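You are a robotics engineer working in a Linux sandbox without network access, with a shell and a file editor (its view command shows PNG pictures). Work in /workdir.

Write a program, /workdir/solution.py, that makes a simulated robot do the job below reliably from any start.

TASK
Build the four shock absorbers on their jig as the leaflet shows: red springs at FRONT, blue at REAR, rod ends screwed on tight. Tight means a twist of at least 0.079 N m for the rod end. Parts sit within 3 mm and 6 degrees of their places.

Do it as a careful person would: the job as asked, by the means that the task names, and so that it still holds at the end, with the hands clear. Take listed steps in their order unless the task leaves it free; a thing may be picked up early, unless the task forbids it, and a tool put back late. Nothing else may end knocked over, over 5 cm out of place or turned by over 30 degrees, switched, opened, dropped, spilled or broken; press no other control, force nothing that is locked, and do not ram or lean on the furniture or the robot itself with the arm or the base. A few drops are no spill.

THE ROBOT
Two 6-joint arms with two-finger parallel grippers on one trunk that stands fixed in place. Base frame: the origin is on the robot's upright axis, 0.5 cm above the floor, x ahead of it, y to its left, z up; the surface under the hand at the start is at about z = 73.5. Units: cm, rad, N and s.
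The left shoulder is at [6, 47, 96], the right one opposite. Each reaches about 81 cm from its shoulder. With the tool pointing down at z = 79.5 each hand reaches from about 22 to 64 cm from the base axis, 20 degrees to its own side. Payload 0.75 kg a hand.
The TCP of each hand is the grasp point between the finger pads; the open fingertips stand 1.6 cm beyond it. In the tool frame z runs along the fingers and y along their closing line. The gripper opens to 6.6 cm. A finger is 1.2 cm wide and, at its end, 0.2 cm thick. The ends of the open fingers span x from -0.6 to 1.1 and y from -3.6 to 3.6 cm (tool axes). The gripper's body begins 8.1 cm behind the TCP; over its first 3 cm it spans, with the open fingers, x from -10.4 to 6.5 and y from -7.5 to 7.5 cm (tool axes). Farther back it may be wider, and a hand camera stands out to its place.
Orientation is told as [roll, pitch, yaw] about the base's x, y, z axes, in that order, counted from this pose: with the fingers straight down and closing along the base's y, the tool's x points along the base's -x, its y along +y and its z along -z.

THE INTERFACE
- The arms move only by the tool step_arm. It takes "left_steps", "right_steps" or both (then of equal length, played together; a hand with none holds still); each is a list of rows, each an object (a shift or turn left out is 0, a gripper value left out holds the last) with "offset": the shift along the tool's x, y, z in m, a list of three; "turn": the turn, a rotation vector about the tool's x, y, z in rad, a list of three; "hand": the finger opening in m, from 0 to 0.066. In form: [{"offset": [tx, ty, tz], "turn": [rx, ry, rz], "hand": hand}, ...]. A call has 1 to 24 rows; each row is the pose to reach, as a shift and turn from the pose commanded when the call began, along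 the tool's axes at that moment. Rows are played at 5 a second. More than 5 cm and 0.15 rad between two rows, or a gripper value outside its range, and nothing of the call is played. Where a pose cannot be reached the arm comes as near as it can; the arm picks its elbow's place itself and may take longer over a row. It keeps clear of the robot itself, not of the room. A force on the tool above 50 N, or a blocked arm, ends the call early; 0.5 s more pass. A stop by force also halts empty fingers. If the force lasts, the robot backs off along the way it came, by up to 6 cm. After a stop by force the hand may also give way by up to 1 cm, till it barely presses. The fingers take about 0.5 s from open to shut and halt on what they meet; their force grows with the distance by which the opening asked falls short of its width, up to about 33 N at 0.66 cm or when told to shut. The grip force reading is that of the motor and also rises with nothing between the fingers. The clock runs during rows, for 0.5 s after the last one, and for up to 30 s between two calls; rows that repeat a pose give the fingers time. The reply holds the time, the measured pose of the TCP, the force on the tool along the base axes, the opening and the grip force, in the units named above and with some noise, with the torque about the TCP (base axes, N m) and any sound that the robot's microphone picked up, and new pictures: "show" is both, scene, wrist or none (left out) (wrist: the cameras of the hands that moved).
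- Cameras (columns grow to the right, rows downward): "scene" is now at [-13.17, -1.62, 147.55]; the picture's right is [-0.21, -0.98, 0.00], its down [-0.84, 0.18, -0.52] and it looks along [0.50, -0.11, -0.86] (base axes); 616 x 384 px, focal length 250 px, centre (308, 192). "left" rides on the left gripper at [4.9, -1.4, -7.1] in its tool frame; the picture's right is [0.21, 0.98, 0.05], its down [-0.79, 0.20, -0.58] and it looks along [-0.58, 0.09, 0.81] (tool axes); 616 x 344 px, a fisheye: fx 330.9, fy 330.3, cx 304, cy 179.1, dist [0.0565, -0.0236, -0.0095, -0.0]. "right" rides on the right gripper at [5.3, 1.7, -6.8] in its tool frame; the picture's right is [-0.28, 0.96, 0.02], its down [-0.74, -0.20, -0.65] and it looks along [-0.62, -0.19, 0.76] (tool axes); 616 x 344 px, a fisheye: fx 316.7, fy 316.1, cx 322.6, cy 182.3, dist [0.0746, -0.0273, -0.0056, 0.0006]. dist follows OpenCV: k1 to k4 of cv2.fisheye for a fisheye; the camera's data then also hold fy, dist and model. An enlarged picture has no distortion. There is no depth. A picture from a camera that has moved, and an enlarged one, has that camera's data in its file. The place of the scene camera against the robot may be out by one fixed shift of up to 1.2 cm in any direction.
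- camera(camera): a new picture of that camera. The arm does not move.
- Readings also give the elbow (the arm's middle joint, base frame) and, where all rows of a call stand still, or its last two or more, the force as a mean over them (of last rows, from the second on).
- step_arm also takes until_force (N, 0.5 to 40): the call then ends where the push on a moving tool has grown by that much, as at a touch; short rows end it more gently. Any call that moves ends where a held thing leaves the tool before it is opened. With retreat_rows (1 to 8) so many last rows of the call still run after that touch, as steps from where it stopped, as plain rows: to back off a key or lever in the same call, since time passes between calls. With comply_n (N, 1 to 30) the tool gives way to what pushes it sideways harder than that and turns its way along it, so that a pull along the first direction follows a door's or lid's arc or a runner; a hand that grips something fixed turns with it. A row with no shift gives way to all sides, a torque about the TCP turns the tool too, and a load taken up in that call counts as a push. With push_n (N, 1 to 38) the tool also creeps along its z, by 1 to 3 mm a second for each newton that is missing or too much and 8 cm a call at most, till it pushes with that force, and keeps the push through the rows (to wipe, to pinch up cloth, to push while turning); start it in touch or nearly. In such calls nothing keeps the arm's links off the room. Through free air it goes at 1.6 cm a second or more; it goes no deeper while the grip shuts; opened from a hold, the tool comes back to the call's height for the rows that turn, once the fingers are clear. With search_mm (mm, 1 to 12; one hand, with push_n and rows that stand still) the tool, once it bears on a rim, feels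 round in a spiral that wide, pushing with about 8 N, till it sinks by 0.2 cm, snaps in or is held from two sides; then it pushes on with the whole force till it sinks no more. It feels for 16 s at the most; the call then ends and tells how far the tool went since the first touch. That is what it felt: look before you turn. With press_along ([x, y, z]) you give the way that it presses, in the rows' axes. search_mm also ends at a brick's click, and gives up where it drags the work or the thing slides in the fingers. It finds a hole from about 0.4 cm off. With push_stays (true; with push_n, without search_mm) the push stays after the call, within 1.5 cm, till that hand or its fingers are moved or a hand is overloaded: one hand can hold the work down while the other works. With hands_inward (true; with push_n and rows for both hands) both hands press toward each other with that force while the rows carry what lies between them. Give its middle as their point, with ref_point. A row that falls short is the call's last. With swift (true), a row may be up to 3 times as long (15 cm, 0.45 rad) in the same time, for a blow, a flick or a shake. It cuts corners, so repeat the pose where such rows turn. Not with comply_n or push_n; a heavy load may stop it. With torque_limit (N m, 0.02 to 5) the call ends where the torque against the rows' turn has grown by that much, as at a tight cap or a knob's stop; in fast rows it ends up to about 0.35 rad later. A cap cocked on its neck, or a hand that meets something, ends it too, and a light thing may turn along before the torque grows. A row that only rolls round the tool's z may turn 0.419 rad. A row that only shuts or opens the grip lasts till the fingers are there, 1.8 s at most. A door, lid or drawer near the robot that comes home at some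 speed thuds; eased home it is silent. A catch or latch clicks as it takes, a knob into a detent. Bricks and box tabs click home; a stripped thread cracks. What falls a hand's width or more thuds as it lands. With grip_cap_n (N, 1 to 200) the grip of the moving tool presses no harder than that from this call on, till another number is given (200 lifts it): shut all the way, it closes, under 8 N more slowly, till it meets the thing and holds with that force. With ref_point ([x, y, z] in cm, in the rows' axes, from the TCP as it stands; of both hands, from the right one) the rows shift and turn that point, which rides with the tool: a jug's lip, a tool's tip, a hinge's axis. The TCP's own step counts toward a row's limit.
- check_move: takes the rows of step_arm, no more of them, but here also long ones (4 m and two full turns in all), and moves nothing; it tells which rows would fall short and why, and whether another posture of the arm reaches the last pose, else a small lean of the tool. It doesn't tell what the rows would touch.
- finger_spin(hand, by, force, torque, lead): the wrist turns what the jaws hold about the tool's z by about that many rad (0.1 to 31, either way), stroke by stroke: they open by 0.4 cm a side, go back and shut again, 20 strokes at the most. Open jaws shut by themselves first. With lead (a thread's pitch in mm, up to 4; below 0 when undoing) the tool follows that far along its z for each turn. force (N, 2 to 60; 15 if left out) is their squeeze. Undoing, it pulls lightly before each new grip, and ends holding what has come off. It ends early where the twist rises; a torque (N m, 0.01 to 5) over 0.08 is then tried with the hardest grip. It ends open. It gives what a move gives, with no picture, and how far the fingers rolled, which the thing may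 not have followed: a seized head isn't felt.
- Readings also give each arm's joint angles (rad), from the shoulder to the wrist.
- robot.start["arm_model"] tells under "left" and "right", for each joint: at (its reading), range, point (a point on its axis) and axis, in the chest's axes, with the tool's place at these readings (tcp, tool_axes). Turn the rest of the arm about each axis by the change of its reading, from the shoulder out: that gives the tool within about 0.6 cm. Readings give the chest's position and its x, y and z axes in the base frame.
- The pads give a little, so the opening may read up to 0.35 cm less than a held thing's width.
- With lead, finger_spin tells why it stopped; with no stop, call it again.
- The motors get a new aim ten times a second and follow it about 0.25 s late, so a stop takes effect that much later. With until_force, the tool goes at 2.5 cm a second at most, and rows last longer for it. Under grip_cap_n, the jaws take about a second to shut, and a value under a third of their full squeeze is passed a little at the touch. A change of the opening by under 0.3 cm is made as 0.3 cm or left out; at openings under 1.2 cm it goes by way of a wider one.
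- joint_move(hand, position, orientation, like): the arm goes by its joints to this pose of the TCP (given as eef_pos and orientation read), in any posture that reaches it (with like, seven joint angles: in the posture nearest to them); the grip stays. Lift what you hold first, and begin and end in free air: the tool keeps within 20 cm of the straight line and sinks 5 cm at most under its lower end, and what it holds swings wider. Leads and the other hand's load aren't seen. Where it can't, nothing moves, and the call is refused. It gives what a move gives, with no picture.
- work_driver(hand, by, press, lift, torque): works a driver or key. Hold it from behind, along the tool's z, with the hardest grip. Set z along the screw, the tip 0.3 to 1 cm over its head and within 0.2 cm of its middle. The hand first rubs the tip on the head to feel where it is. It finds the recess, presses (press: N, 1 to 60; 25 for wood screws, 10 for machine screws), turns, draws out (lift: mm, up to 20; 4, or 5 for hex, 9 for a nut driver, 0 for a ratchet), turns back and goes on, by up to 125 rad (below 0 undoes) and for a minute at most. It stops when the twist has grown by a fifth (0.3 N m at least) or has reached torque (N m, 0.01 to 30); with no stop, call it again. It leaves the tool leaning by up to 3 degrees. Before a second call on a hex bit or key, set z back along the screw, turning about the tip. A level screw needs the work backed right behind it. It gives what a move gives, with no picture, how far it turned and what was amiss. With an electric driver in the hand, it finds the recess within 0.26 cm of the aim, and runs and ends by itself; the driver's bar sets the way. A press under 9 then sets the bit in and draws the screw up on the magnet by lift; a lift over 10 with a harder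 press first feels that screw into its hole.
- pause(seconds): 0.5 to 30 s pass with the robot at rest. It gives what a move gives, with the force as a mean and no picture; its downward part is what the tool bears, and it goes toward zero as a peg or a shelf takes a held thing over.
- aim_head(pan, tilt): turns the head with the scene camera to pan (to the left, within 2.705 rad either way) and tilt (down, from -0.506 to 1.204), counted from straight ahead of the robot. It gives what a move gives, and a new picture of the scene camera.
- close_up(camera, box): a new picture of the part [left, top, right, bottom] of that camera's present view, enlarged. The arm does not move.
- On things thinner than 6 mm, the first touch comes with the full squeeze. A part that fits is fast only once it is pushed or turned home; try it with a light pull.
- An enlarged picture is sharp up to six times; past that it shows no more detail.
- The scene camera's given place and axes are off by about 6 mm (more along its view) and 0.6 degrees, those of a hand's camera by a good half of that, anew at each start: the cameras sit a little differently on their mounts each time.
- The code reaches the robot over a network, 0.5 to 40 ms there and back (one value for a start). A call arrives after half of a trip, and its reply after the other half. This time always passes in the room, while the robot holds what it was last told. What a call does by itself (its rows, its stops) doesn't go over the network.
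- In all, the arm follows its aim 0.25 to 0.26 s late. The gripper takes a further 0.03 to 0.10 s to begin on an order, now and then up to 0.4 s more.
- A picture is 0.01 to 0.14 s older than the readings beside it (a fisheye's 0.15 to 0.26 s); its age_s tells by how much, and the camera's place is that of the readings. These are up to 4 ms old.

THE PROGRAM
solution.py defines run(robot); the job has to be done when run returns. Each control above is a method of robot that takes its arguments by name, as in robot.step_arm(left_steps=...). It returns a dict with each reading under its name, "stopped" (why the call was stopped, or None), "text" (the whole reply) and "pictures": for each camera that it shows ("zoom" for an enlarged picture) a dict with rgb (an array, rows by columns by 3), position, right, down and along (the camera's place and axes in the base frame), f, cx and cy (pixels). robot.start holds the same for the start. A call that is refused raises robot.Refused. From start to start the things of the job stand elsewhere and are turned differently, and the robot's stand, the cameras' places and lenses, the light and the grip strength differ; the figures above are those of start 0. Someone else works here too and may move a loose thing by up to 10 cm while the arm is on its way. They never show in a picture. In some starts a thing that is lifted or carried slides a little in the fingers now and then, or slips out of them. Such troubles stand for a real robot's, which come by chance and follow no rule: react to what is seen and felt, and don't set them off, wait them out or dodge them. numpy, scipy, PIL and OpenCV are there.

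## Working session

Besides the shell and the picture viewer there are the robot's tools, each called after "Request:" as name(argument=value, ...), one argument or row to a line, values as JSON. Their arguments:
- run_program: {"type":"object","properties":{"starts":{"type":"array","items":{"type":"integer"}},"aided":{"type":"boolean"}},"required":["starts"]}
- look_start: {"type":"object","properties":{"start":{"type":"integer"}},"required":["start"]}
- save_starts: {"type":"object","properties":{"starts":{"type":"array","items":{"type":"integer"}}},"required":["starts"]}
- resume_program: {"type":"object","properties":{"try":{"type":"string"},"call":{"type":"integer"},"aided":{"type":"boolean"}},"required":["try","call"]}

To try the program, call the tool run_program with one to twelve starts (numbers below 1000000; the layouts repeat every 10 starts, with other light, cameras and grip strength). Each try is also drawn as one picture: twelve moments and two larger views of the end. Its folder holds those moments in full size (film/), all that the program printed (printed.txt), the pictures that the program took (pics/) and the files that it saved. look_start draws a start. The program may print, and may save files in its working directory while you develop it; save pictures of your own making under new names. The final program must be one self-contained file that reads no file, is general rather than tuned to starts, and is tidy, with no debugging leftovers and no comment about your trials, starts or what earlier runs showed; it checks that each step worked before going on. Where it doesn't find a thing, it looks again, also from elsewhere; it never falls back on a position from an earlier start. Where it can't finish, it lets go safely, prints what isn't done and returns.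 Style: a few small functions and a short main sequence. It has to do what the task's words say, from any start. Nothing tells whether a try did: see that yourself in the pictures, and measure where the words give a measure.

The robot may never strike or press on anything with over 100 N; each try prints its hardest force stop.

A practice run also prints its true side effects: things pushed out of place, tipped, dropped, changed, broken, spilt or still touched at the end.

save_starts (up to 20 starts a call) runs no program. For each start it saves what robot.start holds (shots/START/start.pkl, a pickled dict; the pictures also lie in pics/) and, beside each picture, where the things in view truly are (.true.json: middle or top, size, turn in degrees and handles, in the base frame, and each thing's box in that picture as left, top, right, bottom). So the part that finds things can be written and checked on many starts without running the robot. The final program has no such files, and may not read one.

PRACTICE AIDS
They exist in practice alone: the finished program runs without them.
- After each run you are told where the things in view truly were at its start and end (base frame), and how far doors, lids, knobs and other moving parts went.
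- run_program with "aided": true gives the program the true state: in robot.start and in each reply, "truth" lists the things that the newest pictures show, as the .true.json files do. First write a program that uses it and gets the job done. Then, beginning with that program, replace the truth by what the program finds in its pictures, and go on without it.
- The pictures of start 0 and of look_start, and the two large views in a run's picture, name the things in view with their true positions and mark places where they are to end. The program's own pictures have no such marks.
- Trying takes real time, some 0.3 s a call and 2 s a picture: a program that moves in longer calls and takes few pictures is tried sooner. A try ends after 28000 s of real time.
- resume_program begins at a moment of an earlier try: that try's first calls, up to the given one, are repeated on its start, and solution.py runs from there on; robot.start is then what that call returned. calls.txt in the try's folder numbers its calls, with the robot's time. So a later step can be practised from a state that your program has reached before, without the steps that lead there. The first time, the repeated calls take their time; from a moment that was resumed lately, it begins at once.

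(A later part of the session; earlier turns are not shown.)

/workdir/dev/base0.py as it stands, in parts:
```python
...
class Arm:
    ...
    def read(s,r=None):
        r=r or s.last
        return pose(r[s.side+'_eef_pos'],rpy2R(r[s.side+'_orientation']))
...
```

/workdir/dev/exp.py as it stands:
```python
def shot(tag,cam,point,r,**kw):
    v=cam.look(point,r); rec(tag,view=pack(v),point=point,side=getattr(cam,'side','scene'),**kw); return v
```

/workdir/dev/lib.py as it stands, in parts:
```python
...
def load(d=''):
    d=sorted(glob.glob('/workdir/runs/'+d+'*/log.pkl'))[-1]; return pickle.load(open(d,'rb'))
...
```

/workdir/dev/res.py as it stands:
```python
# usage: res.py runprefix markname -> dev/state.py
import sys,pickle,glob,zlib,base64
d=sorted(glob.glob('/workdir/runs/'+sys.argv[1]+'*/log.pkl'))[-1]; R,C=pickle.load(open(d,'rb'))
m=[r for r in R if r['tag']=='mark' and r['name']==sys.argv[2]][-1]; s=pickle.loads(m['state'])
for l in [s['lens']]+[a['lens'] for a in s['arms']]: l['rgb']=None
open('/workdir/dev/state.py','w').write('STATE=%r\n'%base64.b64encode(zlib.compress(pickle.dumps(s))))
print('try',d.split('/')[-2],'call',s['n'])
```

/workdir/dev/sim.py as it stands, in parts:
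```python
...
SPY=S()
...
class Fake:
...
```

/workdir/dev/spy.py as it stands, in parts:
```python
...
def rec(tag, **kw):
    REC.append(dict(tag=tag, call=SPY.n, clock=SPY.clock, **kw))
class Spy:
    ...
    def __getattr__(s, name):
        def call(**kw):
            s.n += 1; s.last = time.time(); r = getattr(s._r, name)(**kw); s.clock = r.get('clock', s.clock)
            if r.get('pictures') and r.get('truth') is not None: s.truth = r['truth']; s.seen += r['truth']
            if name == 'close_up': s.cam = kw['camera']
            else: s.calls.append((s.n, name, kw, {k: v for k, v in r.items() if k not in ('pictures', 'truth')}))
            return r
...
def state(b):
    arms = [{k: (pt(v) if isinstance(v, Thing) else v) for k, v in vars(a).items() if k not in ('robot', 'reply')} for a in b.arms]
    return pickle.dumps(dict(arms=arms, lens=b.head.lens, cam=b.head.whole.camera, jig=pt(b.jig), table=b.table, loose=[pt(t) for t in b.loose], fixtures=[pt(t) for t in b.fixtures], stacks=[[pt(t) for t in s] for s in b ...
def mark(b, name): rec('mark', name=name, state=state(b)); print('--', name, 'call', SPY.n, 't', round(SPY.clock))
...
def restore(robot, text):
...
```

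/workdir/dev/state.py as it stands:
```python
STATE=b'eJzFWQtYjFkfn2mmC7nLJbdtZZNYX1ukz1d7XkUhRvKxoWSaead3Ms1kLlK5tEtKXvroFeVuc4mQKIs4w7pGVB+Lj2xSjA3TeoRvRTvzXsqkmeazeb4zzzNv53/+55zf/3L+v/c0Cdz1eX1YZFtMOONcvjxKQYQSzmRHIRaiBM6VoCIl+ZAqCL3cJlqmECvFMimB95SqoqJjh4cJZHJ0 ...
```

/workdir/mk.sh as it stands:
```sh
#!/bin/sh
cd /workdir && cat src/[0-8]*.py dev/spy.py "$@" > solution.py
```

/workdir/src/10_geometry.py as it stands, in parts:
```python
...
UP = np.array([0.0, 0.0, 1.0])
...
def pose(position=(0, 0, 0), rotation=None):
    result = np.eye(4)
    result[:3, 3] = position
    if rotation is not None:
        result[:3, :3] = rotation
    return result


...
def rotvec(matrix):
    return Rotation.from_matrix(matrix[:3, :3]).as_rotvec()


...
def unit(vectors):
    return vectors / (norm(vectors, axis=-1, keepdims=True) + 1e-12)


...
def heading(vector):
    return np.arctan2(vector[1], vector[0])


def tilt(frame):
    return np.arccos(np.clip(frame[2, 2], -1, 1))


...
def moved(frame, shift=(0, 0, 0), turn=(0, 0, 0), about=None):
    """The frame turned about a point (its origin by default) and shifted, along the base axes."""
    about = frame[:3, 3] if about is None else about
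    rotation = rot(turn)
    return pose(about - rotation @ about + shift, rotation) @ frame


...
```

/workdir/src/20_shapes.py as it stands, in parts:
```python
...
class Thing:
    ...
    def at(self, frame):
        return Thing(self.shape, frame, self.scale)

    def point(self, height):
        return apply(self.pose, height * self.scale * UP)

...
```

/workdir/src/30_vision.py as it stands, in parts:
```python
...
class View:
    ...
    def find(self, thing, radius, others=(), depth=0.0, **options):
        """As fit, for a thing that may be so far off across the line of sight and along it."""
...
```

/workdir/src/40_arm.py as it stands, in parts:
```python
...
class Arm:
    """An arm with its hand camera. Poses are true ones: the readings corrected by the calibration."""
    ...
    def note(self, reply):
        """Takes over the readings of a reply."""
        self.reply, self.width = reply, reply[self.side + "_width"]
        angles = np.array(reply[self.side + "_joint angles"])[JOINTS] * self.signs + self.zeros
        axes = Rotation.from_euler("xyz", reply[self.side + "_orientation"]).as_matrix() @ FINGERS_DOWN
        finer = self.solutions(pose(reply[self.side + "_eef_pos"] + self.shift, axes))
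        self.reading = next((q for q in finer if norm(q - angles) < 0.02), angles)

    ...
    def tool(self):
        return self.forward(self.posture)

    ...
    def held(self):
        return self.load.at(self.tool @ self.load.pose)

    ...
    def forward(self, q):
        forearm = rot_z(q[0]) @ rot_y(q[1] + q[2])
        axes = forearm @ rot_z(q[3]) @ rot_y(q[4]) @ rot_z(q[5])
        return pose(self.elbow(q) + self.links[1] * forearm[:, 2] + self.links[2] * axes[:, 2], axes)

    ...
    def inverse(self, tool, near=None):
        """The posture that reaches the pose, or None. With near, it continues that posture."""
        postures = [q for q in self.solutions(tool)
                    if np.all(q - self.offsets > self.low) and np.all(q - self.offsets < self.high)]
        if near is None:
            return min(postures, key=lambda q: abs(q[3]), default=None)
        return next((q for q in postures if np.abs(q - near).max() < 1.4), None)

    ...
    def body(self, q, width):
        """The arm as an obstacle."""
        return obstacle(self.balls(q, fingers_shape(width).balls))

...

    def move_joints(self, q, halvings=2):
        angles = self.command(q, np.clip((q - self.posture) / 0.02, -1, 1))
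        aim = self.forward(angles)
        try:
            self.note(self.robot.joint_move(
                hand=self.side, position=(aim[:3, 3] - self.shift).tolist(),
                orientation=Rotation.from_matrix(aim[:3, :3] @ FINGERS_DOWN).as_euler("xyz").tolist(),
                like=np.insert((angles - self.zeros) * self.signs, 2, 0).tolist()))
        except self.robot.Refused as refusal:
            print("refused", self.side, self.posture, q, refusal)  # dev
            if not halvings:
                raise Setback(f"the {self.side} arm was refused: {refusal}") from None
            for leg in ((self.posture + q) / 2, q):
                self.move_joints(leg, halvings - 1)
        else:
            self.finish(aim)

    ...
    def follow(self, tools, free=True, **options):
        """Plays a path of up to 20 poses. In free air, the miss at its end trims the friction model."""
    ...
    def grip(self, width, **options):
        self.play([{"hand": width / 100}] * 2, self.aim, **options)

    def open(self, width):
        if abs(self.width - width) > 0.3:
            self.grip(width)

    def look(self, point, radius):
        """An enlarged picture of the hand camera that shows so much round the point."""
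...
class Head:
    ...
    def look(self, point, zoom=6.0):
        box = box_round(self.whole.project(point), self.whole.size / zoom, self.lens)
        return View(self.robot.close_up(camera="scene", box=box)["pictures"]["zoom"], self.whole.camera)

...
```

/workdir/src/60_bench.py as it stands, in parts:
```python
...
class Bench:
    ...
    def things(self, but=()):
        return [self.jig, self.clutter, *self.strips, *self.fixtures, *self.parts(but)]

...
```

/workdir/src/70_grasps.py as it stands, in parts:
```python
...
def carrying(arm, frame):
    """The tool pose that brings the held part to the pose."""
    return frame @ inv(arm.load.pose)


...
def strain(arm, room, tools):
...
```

View /workdir/dev/a.png

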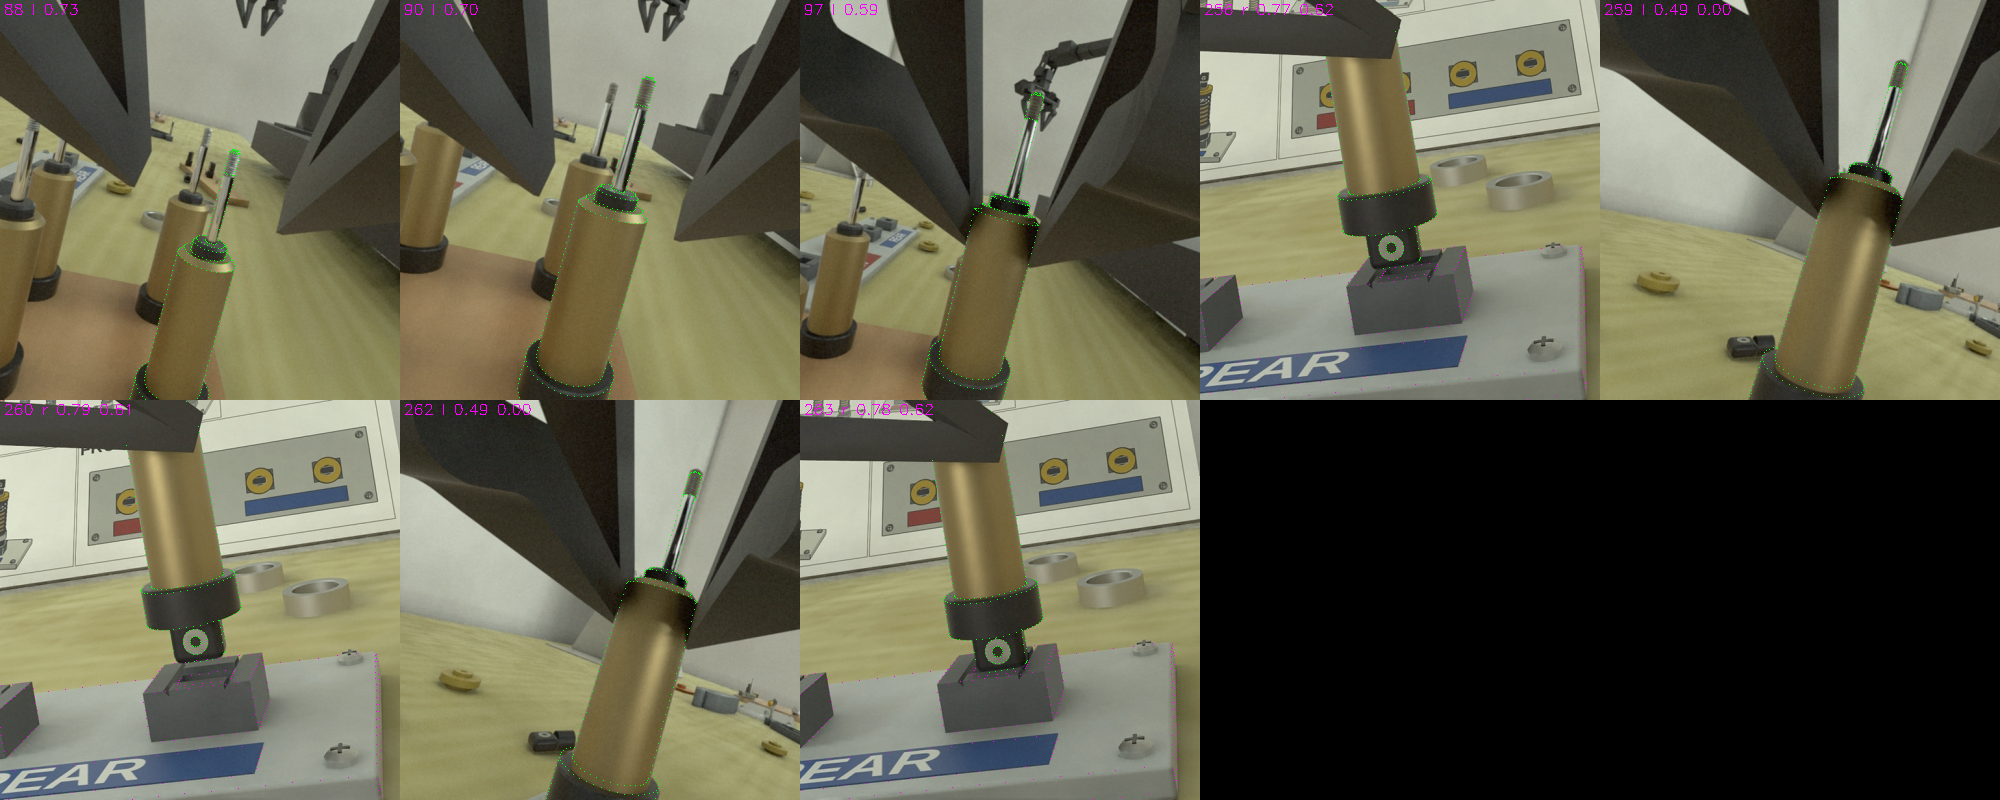

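```bash
cd /workdir/dev && cat > t.py <<'EOF'
exec(open('sim.py').read().split("if __name__")[0])
import re
def feat(a,q0,q1):
    T=np.array([a.forward(q) for q in np.linspace(q0,q1,21)]); P=T[:,:3,3]
    d=unit(P[-1]-P[0]); off=P-P[0]; bul=norm(off-np.clip(off@d,0,norm(P[-1]-P[0]))[:,None]*d,axis=1).max()
    up=T[:,2,:3]; t0=np.degrees(np.arccos(np.clip(up@up[0],-1,1))); t1=np.degrees(np.arccos(np.clip(up@up[-1],-1,1)))
    return 'bulge %.1f dip %.1f dq %.2f tilt end %.0f max0 %.0f max1 %.0f maxmin %.0f z %.0f %.0f'%(bul,P[[0,-1],2].min()-P[:,2].min(),abs(q1-q0).max(),t0[-1],t0.max(),t1.max(),np.minimum(t0,t1).max(),P[0,2],P[-1,2])
for s in (0,3,5,9):
    r=Fake(s+20); A={k:Arm(r,k) for k in ('left','right')}
    for l in open('../runs/022_start%d/printed.txt'%s):
        if l.startswith('refused'):
            q=[np.array(x.split(),float) for x in re.findall(r'\[(.*?)\]',l)]; print('REF',s,feat(A[l.split()[1]],*q))
    R,C=load('022_start%d'%s)
    for c0,c in zip(C,C[1:]):
        if c[1]=='joint_move':
            a=A[c[2]['hand']]; a.note(c0[3]); q0=a.posture; w=a.width; f=c0[3][a.side+'_grip_force']; a.note(c[3])
            if f>10: print('ok ',s,feat(a,q0,a.posture),c[0],round(c[3]['clock']-c0[3]['clock'],1))
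EOF
python3 t.py; python3 res.py 022_start5 brought; cat > m5.py <<'EOF'
def main(robot):
    b=restore(robot,STATE); L,R=b.arms; k=3; arm=R
    def side(tag,guess):
        d=b.stacks[k][0]; v=L.look(d.point(10),3.5); st=b.stacks[k]
        cup,q=v.find(st[3],.6,[R.fingers],sigma=[.2]*3+[.01]*3); ch=cup.pose@inv(st[3].pose)
        e,q2=v.find(guess.at(ch@guess.pose),.5,[R.fingers],sigma=[.2]*3+[.03,.03,.2])
        print(tag,'end-cup',e.pose[:3,3]-cup.point(1.15),'cup',(cup.pose-st[3].pose)[:3,3],'yaw',np.degrees(heading(e.pose[:,0])).round(),'tilt',np.degrees(tilt(e.pose)).round(),round(q,2),round(q2,2),SPY.n)
    def tq(tag): print(tag,np.array(R.reply['right_force']),np.array(R.reply['right_ft_torque']),R.width,R.reply['right_grip_force'],round(SPY.clock,1))
    H=arm.held.pose; axis=H[:3,3]; T0=arm.tool; load=arm.load
    room=b.room(arm,2.3,b.things()+[L.body(L.posture,L.width)])
    print([round(strain(arm,room,[moved(T0,turn=a*UP,about=axis)]),1) for a in np.radians(np.arange(-180,181,15))])
    side('start',arm.held)
    def arc(a0,a1,dz,n,**o): arm.follow([moved(T0,dz*UP,-a*UP,axis) for a in np.linspace(a0,a1,n+1)[1:]],False,**o)
    A=np.radians(90)
    arc(0,A,-.4,13); tq('turned'); side('turned',arm.held)
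    for i in range(10):
        h=arm.held; arm.grip(2.4); side('open',h)
        arc(A,-A,-.1,10,swift=True); arm.grip(0,grip_cap_n=15); tq('grip')
        arc(-A,0,-.3,13); tq('mid'); arc(0,A,-.3,13); tq('turned'); print('   lag',np.degrees(rotvec(arm.tool@inv(moved(T0,turn=-A*UP)))),(arm.held.pose-H)[:3,3]); mark(b,'s%d'%i)
EOF
cd .. && ./mk.sh dev/exp.py dev/state.py dev/m5.py
```

```text
REF 0 bulge 15.6 dip 0.7 dq 2.95 tilt end 55 max0 55 max1 64 maxmin 32 z 94 90
REF 0 bulge 3.2 dip 1.8 dq 1.48 tilt end 17 max0 17 max1 23 maxmin 11 z 94 91
REF 0 bulge 1.0 dip 0.0 dq 0.74 tilt end 8 max0 8 max1 8 maxmin 6 z 94 89
ok  0 bulge 0.4 dip 0.0 dq 0.25 tilt end 9 max0 9 max1 9 maxmin 5 z 84 97 85 1.3
ok  0 bulge 2.8 dip 0.0 dq 0.89 tilt end 10 max0 10 max1 10 maxmin 5 z 97 94 86 1.7
REF 3 bulge 1.2 dip 0.1 dq 1.26 tilt end 4 max0 8 max1 11 maxmin 8 z 94 87
REF 3 bulge 11.4 dip 1.4 dq 1.74 tilt end 54 max0 54 max1 54 maxmin 32 z 89 91
REF 3 bulge 1.8 dip 1.4 dq 0.87 tilt end 37 max0 37 max1 37 maxmin 18 z 89 89
REF 3 bulge 2.3 dip 0.0 dq 1.85 tilt end 37 max0 38 max1 37 maxmin 18 z 100 87
REF 3 bulge 2.6 dip 0.0 dq 1.86 tilt end 69 max0 69 max1 69 maxmin 35 z 86 95
REF 3 bulge 1.0 dip 0.0 dq 0.93 tilt end 29 max0 29 max1 29 maxmin 14 z 86 90
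REF 3 bulge 1.3 dip 0.2 dq 1.26 tilt end 51 max0 51 max1 51 maxmin 25 z 91 87
ok  3 bulge 0.3 dip 0.0 dq 0.25 tilt end 12 max0 12 max1 12 maxmin 6 z 84 94 98 1.2
ok  3 bulge 2.3 dip 0.0 dq 0.79 tilt end 9 max0 9 max1 9 maxmin 5 z 94 100 99 1.4
ok  3 bulge 0.1 dip 0.0 dq 0.12 tilt end 6 max0 6 max1 6 maxmin 3 z 100 94 100 0.9
ok  3 bulge 0.4 dip 0.0 dq 0.61 tilt end 7 max0 7 max1 7 maxmin 3 z 94 88 107 7.0
ok  3 bulge 0.5 dip 0.2 dq 0.65 tilt end 11 max0 11 max1 11 maxmin 6 z 88 87 108 1.2
ok  3 bulge 1.4 dip 0.0 dq 1.26 tilt end 50 max0 50 max1 50 maxmin 25 z 87 91 109 1.8
ok  3 bulge 0.5 dip 0.1 dq 0.43 tilt end 20 max0 20 max1 20 maxmin 10 z 89 88 129 1.2
ok  3 bulge 0.6 dip 0.0 dq 0.44 tilt end 19 max0 19 max1 19 maxmin 9 z 88 89 130 1.2
ok  3 bulge 1.8 dip 0.0 dq 0.87 tilt end 28 max0 28 max1 28 maxmin 15 z 89 91 131 1.9
ok  3 bulge 0.1 dip 0.0 dq 0.12 tilt end 6 max0 6 max1 6 maxmin 3 z 94 100 148 1.0
ok  3 bulge 0.8 dip 0.0 dq 0.92 tilt end 33 max0 33 max1 33 maxmin 16 z 100 91 150 1.6
ok  3 bulge 0.5 dip 0.0 dq 0.92 tilt end 4 max0 4 max1 4 maxmin 4 z 91 86 151 1.6
ok  3 bulge 0.3 dip 0.0 dq 0.46 tilt end 11 max0 11 max1 11 maxmin 6 z 86 87 154 1.1
ok  3 bulge 0.2 dip 0.0 dq 0.47 tilt end 18 max0 18 max1 18 maxmin 8 z 87 90 155 1.0
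ok  3 bulge 0.7 dip 0.0 dq 0.93 tilt end 43 max0 43 max1 43 maxmin 21 z 90 95 156 1.4
ok  3 bulge 0.1 dip 0.0 dq 0.12 tilt end 2 max0 2 max1 2 maxmin 1 z 95 91 157 0.9
ok  3 bulge 0.4 dip 0.0 dq 0.63 tilt end 28 max0 28 max1 28 maxmin 13 z 91 87 176 1.4
ok  3 bulge 0.4 dip 0.2 dq 0.64 tilt end 24 max0 24 max1 24 maxmin 11 z 87 87 177 1.4
ok  3 bulge 1.6 dip 0.0 dq 1.26 tilt end 40 max0 40 max1 40 maxmin 20 z 87 91 178 2.2
ok  3 bulge 2.0 dip 0.0 dq 1.68 tilt end 24 max0 24 max1 24 maxmin 13 z 94 87 195 2.4
ok  3 bulge 2.0 dip 0.0 dq 1.69 tilt end 31 max0 31 max1 31 maxmin 16 z 87 94 196 2.3
ok  3 bulge 0.1 dip 0.0 dq 0.12 tilt end 6 max0 6 max1 6 maxmin 3 z 94 85 197 0.8
REF 5 bulge 1.6 dip 0.4 dq 0.73 tilt end 32 max0 32 max1 32 maxmin 17 z 94 89
REF 5 bulge 10.2 dip 0.8 dq 2.22 tilt end 56 max0 56 max1 56 maxmin 32 z 88 87
ok  5 bulge 0.4 dip 0.0 dq 0.25 tilt end 8 max0 8 max1 8 maxmin 4 z 85 98 89 1.3
ok  5 bulge 2.0 dip 0.0 dq 1.16 tilt end 11 max0 11 max1 11 maxmin 5 z 98 94 90 2.0
ok  5 bulge 0.4 dip 0.0 dq 0.36 tilt end 18 max0 18 max1 18 maxmin 9 z 94 89 97 6.7
ok  5 bulge 0.5 dip 0.4 dq 0.37 tilt end 18 max0 18 max1 18 maxmin 9 z 89 89 98 1.2
ok  5 bulge 1.6 dip 0.0 dq 0.74 tilt end 32 max0 32 max1 32 maxmin 16 z 89 94 99 1.6
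ok  5 bulge 0.1 dip 0.0 dq 0.12 tilt end 1 max0 1 max1 1 maxmin 1 z 94 90 100 0.9
ok  5 bulge 2.5 dip 0.1 dq 1.10 tilt end 32 max0 32 max1 32 maxmin 17 z 88 86 120 2.1
ok  5 bulge 2.6 dip 0.0 dq 1.11 tilt end 32 max0 32 max1 32 maxmin 15 z 86 87 121 2.0
ok  5 bulge 0.1 dip 0.0 dq 0.12 tilt end 6 max0 6 max1 6 maxmin 3 z 87 81 122 0.9
ok  5 bulge 3.7 dip 0.0 dq 3.21 tilt end 9 max0 29 max1 26 maxmin 26 z 79 95 172 3.3
ok  5 bulge 0.1 dip 0.0 dq 0.13 tilt end 2 max0 2 max1 2 maxmin 1 z 95 89 173 0.9
ok  5 bulge 1.4 dip 0.0 dq 0.45 tilt end 6 max0 6 max1 6 maxmin 3 z 81 105 210 1.3
ok  5 bulge 2.9 dip 0.0 dq 0.70 tilt end 8 max0 8 max1 8 maxmin 4 z 105 81 211 1.6
ok  5 bulge 1.5 dip 0.0 dq 2.29 tilt end 9 max0 17 max1 17 maxmin 17 z 80 96 234 2.6
ok  5 bulge 0.1 dip 0.0 dq 0.12 tilt end 0 max0 0 max1 0 maxmin 0 z 96 91 235 1.0
ok  5 bulge 1.9 dip 0.0 dq 2.52 tilt end 9 max0 21 max1 20 maxmin 20 z 78 94 271 2.8
ok  5 bulge 0.1 dip 0.0 dq 0.13 tilt end 1 max0 1 max1 1 maxmin 1 z 94 89 272 0.9
ok  5 bulge 2.2 dip 0.0 dq 3.56 tilt end 11 max0 38 max1 28 maxmin 28 z 82 92 299 3.5
REF 9 bulge 3.6 dip 1.2 dq 1.77 tilt end 7 max0 13 max1 13 maxmin 13 z 96 94
REF 9 bulge 1.2 dip 0.0 dq 0.89 tilt end 13 max0 13 max1 13 maxmin 7 z 96 93
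REF 9 bulge 15.7 dip 0.8 dq 3.02 tilt end 54 max0 54 max1 63 maxmin 31 z 94 90
REF 9 bulge 3.4 dip 1.9 dq 1.51 tilt end 15 max0 15 max1 22 maxmin 10 z 94 91
REF 9 bulge 1.0 dip 0.0 dq 0.75 tilt end 9 max0 9 max1 9 maxmin 6 z 94 89
ok  9 bulge 0.7 dip 0.0 dq 0.45 tilt end 9 max0 9 max1 9 maxmin 4 z 84 96 92 1.4
ok  9 bulge 0.3 dip 0.0 dq 0.32 tilt end 8 max0 8 max1 8 maxmin 4 z 96 95 95 1.2
ok  9 bulge 0.3 dip 0.0 dq 0.54 tilt end 7 max0 7 max1 7 maxmin 3 z 95 93 96 1.1
ok  9 bulge 1.0 dip 0.7 dq 0.90 tilt end 12 max0 12 max1 12 maxmin 7 z 93 92 97 1.7
try 022_start5 call 316
```

Request:
resume_program(
  try="022_start5",
  call=316,
)

```text
refused: call: 1 to 314 in that try
```

```bash
cd /workdir && python3 - <<'EOF'
p='dev/spy.py'; s=open(p).read()
s=s.replace("s.n += 1; s.last = time.time(); r = getattr(s._r, name)(**kw); s.clock","s.last = time.time(); r = getattr(s._r, name)(**kw); s.n += 1; s.clock")
open(p,'w').write(s)
p='src/40_arm.py'; s=open(p).read()
s=s.replace("halvings=2","halvings=4").replace('''            print("refused", self.side, self.posture, q, refusal)  # dev\n''','''            if halvings < 2: print("refused", self.side, self.posture, q, refusal)  # dev\n''')
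open(p,'w').write(s)
EOF
./mk.sh dev/exp.py dev/state.py dev/m5.py
```

```text
(no output)
```

Request:
resume_program(
  try="022_start5",
  call=314,
)

```text
start 5: the program ran to its end; ended at 334 s after 5 calls; force stops 0; side effects: the hand isn't clear of sk cup1; picture: runs/023_start5/film.png
truly, at the start (base frame, cm): damper middle [37.8, 18.1, 79.3], turned -91.0 degrees; preload collar middle [61.2, -32.0, 73.8], turned -27.0 degrees; red coil spring middle [52.8, 29.6, 76.3], turned -86.0 degrees; yellow spring cup middle [28.6, -37.2, 74.0], turned -180.0 degrees; damper middle [43.8, 20.0, 79.3], turned 12.0 degrees; preload collar middle [59.2, -22.4, 73.8], turned 172.0 degrees; red coil spring middle [60.0, 19.4, 76.3], turned -73.0 degrees; yellow spring cup middle [56.8, -45.5, 74.0], turned 34.0 degrees; damper middle [39.7, 12.0, 79.3], turned -165.0 degrees; preload collar middle [61.7, -13.2, 73.8], turned -34.0 degrees; blue coil spring middle [63.1, -4.6, 76.3], turned -110.0 degrees; yellow spring cup middle [33.2, -23.6, 74.0], turned 32.0 degrees; damper middle [45.8, 14.0, 79.3], turned -60.0 degrees; preload collar middle [25.7, -31.5, 73.8], turned 140.0 degrees; blue coil spring middle [51.5, 18.4, 76.3], turned -102.0 degrees; yellow spring cup middle [60.2, -36.7, 74.0], turned -134.0 degrees
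truly, at the end (base frame, cm): damper middle [37.8, 18.1, 79.3], turned -91.0 degrees; preload collar middle [61.2, -32.0, 73.8], turned -27.0 degrees; red coil spring middle [52.8, 29.6, 76.3], turned -86.0 degrees; yellow spring cup middle [28.6, -37.2, 74.0], turned -180.0 degrees; damper middle [49.5, -16.4, 79.5], turned -93.0 degrees; preload collar middle [59.2, -22.4, 73.8], turned 172.0 degrees; red coil spring middle [60.0, 19.4, 76.3], turned -73.0 degrees; yellow spring cup middle [49.5, -16.3, 83.4], turned -41.0 degrees; damper middle [39.7, 12.0, 79.3], turned -165.0 degrees; preload collar middle [61.7, -13.2, 73.8], turned -34.0 degrees; blue coil spring middle [63.1, -4.6, 76.3], turned -110.0 degrees; yellow spring cup middle [33.2, -23.6, 74.0], turned 32.0 degrees; damper middle [45.8, 14.0, 79.3], turned -60.0 degrees; preload collar middle [49.5, -16.4, 76.9], turned -2.0 degrees; blue coil spring middle [49.5, -16.3, 80.3], turned 136.0 degrees; yellow spring cup middle [60.2, -36.7, 74.0], turned -134.0 degrees
[inf, inf, inf, 0, 0, 0, 0, 0, 0, 0, 0, 0, 0, 0, 0, 0, np.float64(0.1), inf, inf, inf, inf, inf, inf, inf, inf]
start end-cup [-0.13  0.02  0.42] cup [ 0.07 -0.05 -0.06] yaw -105.0 tilt 2.0 0.77 0.58 317
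turned [-10.5  -9.5   3.7] [0.34 0.18 0.15] 0.57 33.2 333.1
turned end-cup [-0.05 -0.01  0.38] cup [ 0.07 -0.14 -0.06] yaw 162.0 tilt 2.0 0.8 0.55 319
open end-cup [ 0.09 -0.05  0.35] cup [ 0.01  0.02 -0.06] yaw 163.0 tilt 1.0 0.76 0.63 321
Traceback (most recent call last):
  File "solution.py", line 1560, in run
    try: main(SPY)
         ~~~~^^^^^
  File "solution.py", line 1584, in main
    arc(A,-A,-.1,10,swift=True); arm.grip(0,grip_cap_n=15); tq('grip')
    ~~~^^^^^^^^^^^^^^^^^^^^^^^^
  File "solution.py", line 1579, in arc
    def arc(a0,a1,dz,n,**o): arm.follow([moved(T0,dz*UP,-a*UP,axis) for a in np.linspace(a0,a1,n+1)[1:]],False,**o)
                             ~~~~~~~~~~^^^^^^^^^^^^^^^^^^^^^^^^^^^^^^^^^^^^^^^^^^^^^^^^^^^^^^^^^^^^^^^^^^^^^^^^^^^^
  File "solution.py", line 567, in follow
    raise Setback(f"the {self.side} arm cannot reach that far")
<run_path>.Setback: the right arm cannot reach that far

real time 8 cpu 1 sim 334
```

```bash
cd /workdir && python3 - <<'EOF'
p='dev/m5.py'; s=open(p).read()
s=s.replace("b=restore(robot,STATE);","b=restore(robot,STATE); SPY.n=314;")
s=s.replace("    arc(0,A,-.4,13); tq","    arc(0,.7,-.4,6); T0=moved(T0,turn=-.7*UP,about=axis)\n    arc(0,A,-.4,13); tq")
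s=s.replace("tq('grip')","pass").replace("tq('mid'); ","").replace("; mark(b,'s%d'%i)","; rec('mark',name='s%d'%i,state=state(b))")
open(p,'w').write(s)
EOF
./mk.sh dev/exp.py dev/state.py dev/m5.py
```

```text
(no output)
```

Request:
resume_program(
  try="022_start5",
  call=314,
)

```text
start 5: the program ran to its end; ended at 468 s after 64 calls; force stops 0; side effects: sk end2 is still touched; picture: runs/024_start5/film.png
truly, at the start (base frame, cm): damper middle [37.8, 18.1, 79.3], turned -91.0 degrees; preload collar middle [61.2, -32.0, 73.8], turned -27.0 degrees; red coil spring middle [52.8, 29.6, 76.3], turned -86.0 degrees; yellow spring cup middle [28.6, -37.2, 74.0], turned -180.0 degrees; damper middle [43.8, 20.0, 79.3], turned 12.0 degrees; preload collar middle [59.2, -22.4, 73.8], turned 172.0 degrees; red coil spring middle [60.0, 19.4, 76.3], turned -73.0 degrees; yellow spring cup middle [56.8, -45.5, 74.0], turned 34.0 degrees; damper middle [39.7, 12.0, 79.3], turned -165.0 degrees; preload collar middle [61.7, -13.2, 73.8], turned -34.0 degrees; blue coil spring middle [63.1, -4.6, 76.3], turned -110.0 degrees; yellow spring cup middle [33.2, -23.6, 74.0], turned 32.0 degrees; damper middle [45.8, 14.0, 79.3], turned -60.0 degrees; preload collar middle [25.7, -31.5, 73.8], turned 140.0 degrees; blue coil spring middle [51.5, 18.4, 76.3], turned -102.0 degrees; yellow spring cup middle [60.2, -36.7, 74.0], turned -134.0 degrees
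truly, at the end (base frame, cm): damper middle [37.8, 18.1, 79.3], turned -91.0 degrees; preload collar middle [61.2, -32.0, 73.8], turned -27.0 degrees; red coil spring middle [52.8, 29.6, 76.3], turned -86.0 degrees; yellow spring cup middle [28.6, -37.2, 74.0], turned -180.0 degrees; damper middle [49.4, -16.4, 79.6], turned -95.0 degrees; preload collar middle [59.2, -22.4, 73.8], turned 172.0 degrees; red coil spring middle [60.0, 19.4, 76.3], turned -73.0 degrees; yellow spring cup middle [49.2, -16.5, 83.4], turned -53.0 degrees; damper middle [39.7, 12.0, 79.3], turned -165.0 degrees; preload collar middle [61.7, -13.2, 73.8], turned -34.0 degrees; blue coil spring middle [63.1, -4.6, 76.3], turned -110.0 degrees; yellow spring cup middle [33.2, -23.6, 74.0], turned 32.0 degrees; damper middle [45.8, 14.0, 79.3], turned -60.0 degrees; preload collar middle [49.4, -16.4, 76.9], turned -15.0 degrees; blue coil spring middle [49.3, -16.5, 80.3], turned 125.0 degrees; yellow spring cup middle [60.2, -36.7, 74.0], turned -134.0 degrees
[inf, inf, inf, 0, 0, 0, 0, 0, 0, 0, 0, 0, 0, 0, 0, 0, np.float64(0.1), inf, inf, inf, inf, inf, inf, inf, inf]
start end-cup [-0.34  0.09  0.46] cup [ 0.08 -0.05 -0.06] yaw -106.0 tilt 4.0 0.78 0.6 315
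turned [-12.2 -10.    2.1] [ 0.41 -0.16  0.23] 0.57 33.0 335.2
turned end-cup [-0.08  0.01  0.38] cup [-0.07 -0.19 -0.05] yaw 125.0 tilt 3.0 0.76 0.49 318
open end-cup [ 0.04 -0.05  0.35] cup [ 0.06 -0.03 -0.07] yaw 125.0 tilt 1.0 0.76 0.66 320
turned [-11.7  -9.2   0. ] [ 0.36 -0.25  0.2 ] 0.62 16.2 348.4
   lag [ 0.32 -0.09  0.23] [-0.04  0.26 -0.34]
open end-cup [ 0.08 -0.07  0.31] cup [ 0.04  0.02 -0.06] yaw 127.0 tilt 0.0 0.73 0.63 326
turned [-12.3 -11.1  -0.2] [ 0.32 -0.26  0.23] 0.62 16.5 361.5
   lag [ 0.39 -0.28  0.28] [-0.09  0.18 -0.25]
open end-cup [ 0.05 -0.    0.28] cup [ 0.06 -0.04 -0.07] yaw 127.0 tilt 0.0 0.73 0.63 332
turned [-12.8 -11.6   0.3] [ 0.33 -0.25  0.2 ] 0.62 13.4 374.9
   lag [ 0.04 -0.01  0.38] [-0.06  0.22 -0.31]
open end-cup [ 0.04 -0.02  0.24] cup [ 0.03 -0.01 -0.07] yaw 128.0 tilt 0.0 0.76 0.64 338
turned [-12.8 -10.6   0.7] [ 0.32 -0.19  0.23] 0.62 15.9 388.0
   lag [ 0.17 -0.08  0.29] [-0.08  0.24 -0.29]
open end-cup [ 0.06 -0.05  0.2 ] cup [ 0.04  0.01 -0.06] yaw 128.0 tilt 0.0 0.73 0.63 344
turned [-13.1 -10.7  -0.8] [ 0.34 -0.25  0.21] 0.62 16.0 401.2
   lag [ 0.   -0.13  0.26] [-0.1   0.24 -0.31]
open end-cup [ 0.07 -0.02  0.18] cup [ 0.   -0.01 -0.06] yaw 126.0 tilt 1.0 0.73 0.66 350
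turned [-12.3 -11.5  -1. ] [ 0.26 -0.21  0.23] 0.62 16.5 414.5
   lag [ 0.33 -0.2   0.13] [-0.03  0.19 -0.17]
open end-cup [ 0.07 -0.05  0.14] cup [ 0.04  0.01 -0.06] yaw 128.0 tilt 1.0 0.71 0.62 356
turned [-11.6 -11.9   0.2] [ 0.26 -0.24  0.24] 0.62 14.5 427.6
   lag [ 0.29 -0.23  0.23] [-0.13  0.19 -0.24]
open end-cup [ 0.02 -0.    0.12] cup [ 0.04  0.03 -0.06] yaw 126.0 tilt 1.0 0.71 0.64 362
turned [-12.4 -10.8  -0.3] [ 0.29 -0.22  0.21] 0.62 17.0 441.4
   lag [ 0.2  -0.39  0.07] [-0.06  0.24 -0.2 ]
open end-cup [ 0.11 -0.07  0.06] cup [ 0.    0.06 -0.05] yaw 126.0 tilt 0.0 0.66 0.62 368
turned [-12.9 -11.5  -0.4] [ 0.3  -0.24  0.23] 0.62 17.7 454.6
   lag [ 0.3  -0.35  0.35] [-0.05  0.19 -0.17]
open end-cup [-0.03  0.02  0.05] cup [ 0.05  0.02 -0.06] yaw 128.0 tilt 1.0 0.65 0.59 374
turned [-11.6 -11.7   0. ] [ 0.3  -0.27  0.19] 0.62 18.8 467.9
   lag [ 0.24 -0.25  0.01] [-0.04  0.2  -0.18]
real time 173 cpu 2 sim 468
```

```bash
cd /workdir && python3 dev/res.py 024_start5 s9 && python3 - <<'EOF'
s=open('dev/m5.py').read()
s=s.replace(" SPY.n=314;","")
s=s[:s.index("    H=arm.held.pose")]+'''    axis=b.stacks[k][0].point(10); H=arm.held.pose; H=pose((H[0,3]+.06,H[1,3]-.12,H[2,3]),H[:3,:3]); T0=moved(carrying(arm,H),turn=np.pi*UP,about=H[:3,3]); axis=H[:3,3]
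    def arc(a0,a1,dz,n,**o): arm.follow([moved(T0,dz*UP,-a*UP,axis) for a in np.linspace(a0,a1,n+1)[1:]],False,**o)
    A=np.pi
    for i in range(4):
        h=arm.load.at(H); arm.grip(2.4); side('open',h); rec('mark',name='s%d'%i,state=state(b))
        arc(A,0,0,10,swift=True); arm.grip(0,grip_cap_n=15)
        for j in range(6):
            arc(j*A/6,(j+1)*A/6,-.1,4); print(np.degrees(rotvec(arm.tool@inv(moved(T0,turn=-(j+1)*A/6*UP)))),end=' '); tq('')
            t=arm.reply['text']
            if 'sound' in t or 'heard' in t or 'crack' in t: print([l for l in t.split('\\n') if 'sound' in l or 'heard' in l or 'crack' in l])
            if arm.width>.7: shot('x',L,b.stacks[k][0].point(6),7)
    print(arm.reply.keys())
    arm.grip(2.4); side('open',h)
'''
open('dev/m6.py','w').write(s)
EOF
./mk.sh dev/exp.py dev/state.py dev/m6.py
```

```text
try 024_start5 call 378
```

Request:
resume_program(
  try="024_start5",
  call=378,
)

```text
start 5: the program ran to its end; ended at 496 s after 18 calls; force stops 0; side effects: sk end2 is still touched; picture: runs/025_start5/film.png
truly, at the start (base frame, cm): damper middle [37.8, 18.1, 79.3], turned -91.0 degrees; preload collar middle [61.2, -32.0, 73.8], turned -27.0 degrees; red coil spring middle [52.8, 29.6, 76.3], turned -86.0 degrees; yellow spring cup middle [28.6, -37.2, 74.0], turned -180.0 degrees; damper middle [43.8, 20.0, 79.3], turned 12.0 degrees; preload collar middle [59.2, -22.4, 73.8], turned 172.0 degrees; red coil spring middle [60.0, 19.4, 76.3], turned -73.0 degrees; yellow spring cup middle [56.8, -45.5, 74.0], turned 34.0 degrees; damper middle [39.7, 12.0, 79.3], turned -165.0 degrees; preload collar middle [61.7, -13.2, 73.8], turned -34.0 degrees; blue coil spring middle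 [63.1, -4.6, 76.3], turned -110.0 degrees; yellow spring cup middle [33.2, -23.6, 74.0], turned 32.0 degrees; damper middle [45.8, 14.0, 79.3], turned -60.0 degrees; preload collar middle [25.7, -31.5, 73.8], turned 140.0 degrees; blue coil spring middle [51.5, 18.4, 76.3], turned -102.0 degrees; yellow spring cup middle [60.2, -36.7, 74.0], turned -134.0 degrees
truly, at the end (base frame, cm): damper middle [37.8, 18.1, 79.3], turned -91.0 degrees; preload collar middle [61.2, -32.0, 73.8], turned -27.0 degrees; red coil spring middle [52.8, 29.6, 76.3], turned -86.0 degrees; yellow spring cup middle [28.6, -37.2, 74.0], turned -180.0 degrees; damper middle [49.4, -16.4, 79.6], turned -98.0 degrees; preload collar middle [59.2, -22.4, 73.8], turned 172.0 degrees; red coil spring middle [60.0, 19.4, 76.3], turned -73.0 degrees; yellow spring cup middle [49.4, -16.5, 83.4], turned -56.0 degrees; damper middle [39.7, 12.0, 79.3], turned -165.0 degrees; preload collar middle [61.7, -13.2, 73.8], turned -34.0 degrees; blue coil spring middle [63.1, -4.6, 76.3], turned -110.0 degrees; yellow spring cup middle [33.2, -23.6, 74.0], turned 32.0 degrees; damper middle [45.8, 14.0, 79.3], turned -60.0 degrees; preload collar middle [49.5, -16.4, 76.9], turned -18.0 degrees; blue coil spring middle [49.5, -16.5, 80.3], turned 121.0 degrees; yellow spring cup middle [60.2, -36.7, 74.0], turned -134.0 degrees
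open end-cup [-0.07 -0.01  0.01] cup [ 0.05  0.04 -0.06] yaw 126.0 tilt 1.0 0.65 0.64 380
[0.1  0.5  0.36]  [15.6  8.  -3.7] [-0.03  0.3   0.18] 0.62 15.4 475.6
[0.03 0.29 0.17]  [13.3  7.1 -4. ] [0.12 0.24 0.12] 0.62 14.9 477.4
[ 0.17  0.21 -0.03]  [10.3  7.  -4.1] [ 0.14  0.03 -0.04] 0.62 15.3 479.1
[ 0.17 -0.24  0.15]  [-7.  -5.9  0.9] [ 0.38 -0.18  0.1 ] 0.62 14.5 480.8
[ 0.13 -0.19  0.24]  [-8.3 -9.2 -0.1] [ 0.36 -0.09  0.16] 0.62 15.0 482.6
[0.05 0.01 0.28]  [-11.7 -12.3  -0.4] [ 0.29 -0.3   0.27] 0.62 15.0 484.3
open end-cup [ 0.02 -0.01 -0.02] cup [ 0.06  0.03 -0.07] yaw 128.0 tilt 1.0 0.63 0.62 390
[0.2  0.18 0.47]  [15.3  7.4 -1. ] [-0.11  0.24  0.29] 0.62 17.0 492.6
[ 0.04 -0.04  0.36]  [11.   6.  -2.9] [0.13 0.09 0.13] 0.62 17.5 494.4
[-0.25  0.02  0.68]  [12.2  7.7 -2.9] [-0.02  0.27  0.16] 0.62 17.6 496.2
rm.tool@inv(moved(T0,turn=-(j+1)*A/6*UP)))),end=' '); tq('')
    ~~~^^^^^^^^^^^^^^^^^^^^^^^
  File "solution.py", line 1576, in arc
    def arc(a0,a1,dz,n,**o): arm.follow([moved(T0,dz*UP,-a*UP,axis) for a in np.linspace(a0,a1,n+1)[1:]],False,**o)
                             ~~~~~~~~~~^^^^^^^^^^^^^^^^^^^^^^^^^^^^^^^^^^^^^^^^^^^^^^^^^^^^^^^^^^^^^^^^^^^^^^^^^^^^
  File "solution.py", line 573, in follow
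    self.play(rows, aims[-1], **options)
    ~~~~~~~~~^^^^^^^^^^^^^^^^^^^^^^^^^^^
  File "solution.py", line 556, in play
    raise Setback(f"the {self.side} arm was refused: {refusal}") from None
<run_path>.Setback: the right arm was refused: row 2 steps farther than a row can; nothing moved

real time 36 cpu 1 sim 496
```

```bash
cd /workdir && sed -i 's/-.1,4); print/-.1,5); print/; s/for i in range(4)/for i in range(3)/' dev/m6.py && sed -i "s/def tq(tag): print(tag,/def tq(tag): print(tag,'roll %.2f'%(R.tool[:3,2]@R.reply['right_ft_torque']),(R.inverse(R.aim,R.reading)-R.reading)*1000,/" dev/m6.py && ./mk.sh dev/exp.py dev/state.py dev/m6.py
```

```text
(no output)
```

Request:
resume_program(
  try="024_start5",
  call=378,
)

```text
start 5: the program ran to its end; ended at 524 s after 38 calls; force stops 0; side effects: the hand isn't clear of sk cup1; picture: runs/026_start5/film.png
truly, at the start (base frame, cm): damper middle [37.8, 18.1, 79.3], turned -91.0 degrees; preload collar middle [61.2, -32.0, 73.8], turned -27.0 degrees; red coil spring middle [52.8, 29.6, 76.3], turned -86.0 degrees; yellow spring cup middle [28.6, -37.2, 74.0], turned -180.0 degrees; damper middle [43.8, 20.0, 79.3], turned 12.0 degrees; preload collar middle [59.2, -22.4, 73.8], turned 172.0 degrees; red coil spring middle [60.0, 19.4, 76.3], turned -73.0 degrees; yellow spring cup middle [56.8, -45.5, 74.0], turned 34.0 degrees; damper middle [39.7, 12.0, 79.3], turned -165.0 degrees; preload collar middle [61.7, -13.2, 73.8], turned -34.0 degrees; blue coil spring middle [63.1, -4.6, 76.3], turned -110.0 degrees; yellow spring cup middle [33.2, -23.6, 74.0], turned 32.0 degrees; damper middle [45.8, 14.0, 79.3], turned -60.0 degrees; preload collar middle [25.7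, -31.5, 73.8], turned 140.0 degrees; blue coil spring middle [51.5, 18.4, 76.3], turned -102.0 degrees; yellow spring cup middle [60.2, -36.7, 74.0], turned -134.0 degrees
truly, at the end (base frame, cm): damper middle [37.8, 18.1, 79.3], turned -91.0 degrees; preload collar middle [61.2, -32.0, 73.8], turned -27.0 degrees; red coil spring middle [52.8, 29.6, 76.3], turned -86.0 degrees; yellow spring cup middle [28.6, -37.2, 74.0], turned -180.0 degrees; damper middle [49.5, -16.4, 79.5], turned -92.0 degrees; preload collar middle [59.2, -22.4, 73.8], turned 172.0 degrees; red coil spring middle [60.0, 19.4, 76.3], turned -73.0 degrees; yellow spring cup middle [49.5, -16.4, 83.4], turned -54.0 degrees; damper middle [39.7, 12.0, 79.3], turned -165.0 degrees; preload collar middle [61.7, -13.2, 73.8], turned -34.0 degrees; blue coil spring middle [63.1, -4.6, 76.3], turned -110.0 degrees; yellow spring cup middle [33.2, -23.6, 74.0], turned 32.0 degrees; damper middle [45.8, 14.0, 79.3], turned -60.0 degrees; preload collar middle [49.5, -16.4, 76.9], turned -13.0 degrees; blue coil spring middle [49.5, -16.4, 80.3], turned 125.0 degrees; yellow spring cup middle [60.2, -36.7, 74.0], turned -134.0 degrees
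16]  roll 0.04 [  0.95  -2.42 -17.15  -7.77  10.89   0.84] [-9.1 -9.3  0. ] [ 0.37 -0.08  0.16] 0.62 15.0 483.6
[0.05 0.01 0.39]  roll -0.04 [ -6.25  -7.02 -10.06  -3.06   6.49   5.49] [-12.  -11.9  -1.1] [ 0.29 -0.27  0.26] 0.62 15.5 485.6
open end-cup [ 0.08 -0.03 -0.03] cup [ 0.04  0.04 -0.06] yaw 129.0 tilt 1.0 0.62 0.62 390
[0.22 0.09 0.42]  roll -0.14 [ -1.63 -43.79  -1.09   2.07  -4.34   7.34] [15.2  7.6 -3.3] [0.04 0.26 0.3 ] 0.62 17.2 494.0
[ 0.28 -0.01  0.65]  roll -0.07 [  0.77 -41.15  -1.54 -10.45  -5.47  18.98] [ 9.2  6.7 -3.5] [0.18 0.22 0.23] 0.62 17.4 495.9
[ 0.09 -0.23  0.61]  roll -0.07 [  1.46 -39.19  -2.98  -9.6    1.02  18.31] [12.3  7.6 -2. ] [-0.11  0.33  0.14] 0.62 17.5 497.9
[-0.38 -0.1   0.81]  roll -0.20 [ 0.93 -4.23 -7.52 -5.4   0.66 18.59] [-7.2 -7.9  1.2] [ 0.26 -0.15  0.36] 0.62 17.3 499.8
[-0.31 -0.03  1.07]  roll -0.26 [  0.63  -2.77 -12.39  -4.01   7.33  18.82] [-5.3 -8.   0.2] [ 0.28 -0.01  0.44] 0.7 17.0 502.2
[-0.28  0.07  1.04]  roll -0.29 [ -2.34  -4.02 -11.56   1.63   7.75  20.85] [-10.4 -12.    0.2] [ 0.17 -0.32  0.53] 0.97 17.1 504.2
open end-cup [-0.06  0.01 -0.  ] cup [ 0.05  0.03 -0.08] yaw 149.0 tilt 1.0 0.64 0.57 401
[-0.01 -0.11  1.03]  roll -0.22 [ -1.72 -47.58   5.43   7.61  -9.51  14.15] [16.4  5.8 -2.4] [-0.09  0.28  0.41] 1.38 16.9 511.7
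[0.12 0.15 0.3 ]  roll 0.02 [  3.27 -42.39   0.39  -4.98  -7.6   10.68] [12.6  5.6 -2.4] [-0.02  0.31  0.13] 1.35 13.4 513.7
[-0.2  -0.36  0.53]  roll -0.12 [ -1.15 -39.87  -3.22   4.2    0.99   5.44] [ 8.7  6.2 -2.5] [0.06 0.06 0.18] 1.43 15.8 515.7
[-0.05 -0.02 -0.11]  roll 0.03 [  0.25  -1.84 -12.85  -1.88   0.27  -2.34] [-3.  -4.1  2.7] [ 0.01  0.08 -0.03] 1.3 15.4 518.2
[-0.19 -0.05  0.17]  roll -0.05 [ -1.59  -2.65 -14.27  -3.29   1.83   1.13] [-9.3 -9.   0.1] [ 0.34 -0.05  0.24] 0.62 12.8 520.2
[-0.21  0.21  0.6 ]  roll -0.23 [ -2.45  -3.2  -13.09  -1.93   4.29  14.84] [-11.7 -12.1   0.5] [ 0.32 -0.08  0.41] 0.97 17.0 522.7
dict_keys(['stopped', 'text', 'clock', 'left_eef_pos', 'left_orientation', 'left_force', 'left_ft_torque', 'left_width', 'left_grip_force', 'left_joint angles', 'left_elbow', 'right_eef_pos', 'right_orientation', 'right_force', 'right_ft_torque', 'right_width', 'right_grip_force', 'right_joint angles', 'right_elbow', "right joints allow a turn about the tool's z of", 'chest position', 'chest axes', 'head pan, tilt', 'pictures'])
open end-cup [-0.04 -0.    0.01] cup [ 0.06  0.05 -0.07] yaw 121.0 tilt 3.0 0.62 0.41 416
real time 75 cpu 1 sim 524
```

```bash
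cd /workdir && python3 - <<'EOF'
import pickle,glob,re,collections
c=collections.Counter()
for f in sorted(glob.glob('runs/02[2-6]*/log.pkl')):
    R,C=pickle.load(open(f,'rb'))
    for n,name,kw,r in C:
        for l in r['text'].split('\n'):
            if not re.match(r'(left|right)_|clock|chest|head pan|(left|right) joints allow',l): c[f[5:15],re.sub(r'[\d.]+','#',l)[:150]]+=1
for k,v in c.items(): print(k,v)
EOF
python3 dev/res.py 026_start5 s1 && python3 - <<'EOF'
s=open('/workdir/dev/m6.py').read()
s=s.replace("grip_cap_n=15","grip_cap_n=200").replace("range(3)","range(4)").replace(",(R.inverse(R.aim,R.reading)-R.reading)*1000,np.array(R.reply['right_force'])","").replace("print(np.degrees(rotvec(arm.tool@inv(moved(T0,turn=-(j+1)*A/6*UP)))),end=' '); ","").replace("print(arm.reply.keys())","")
open('/workdir/dev/m7.py','w').write(s)
EOF
./mk.sh dev/exp.py dev/state.py dev/m7.py
```

```text
try 026_start5 call 390
```

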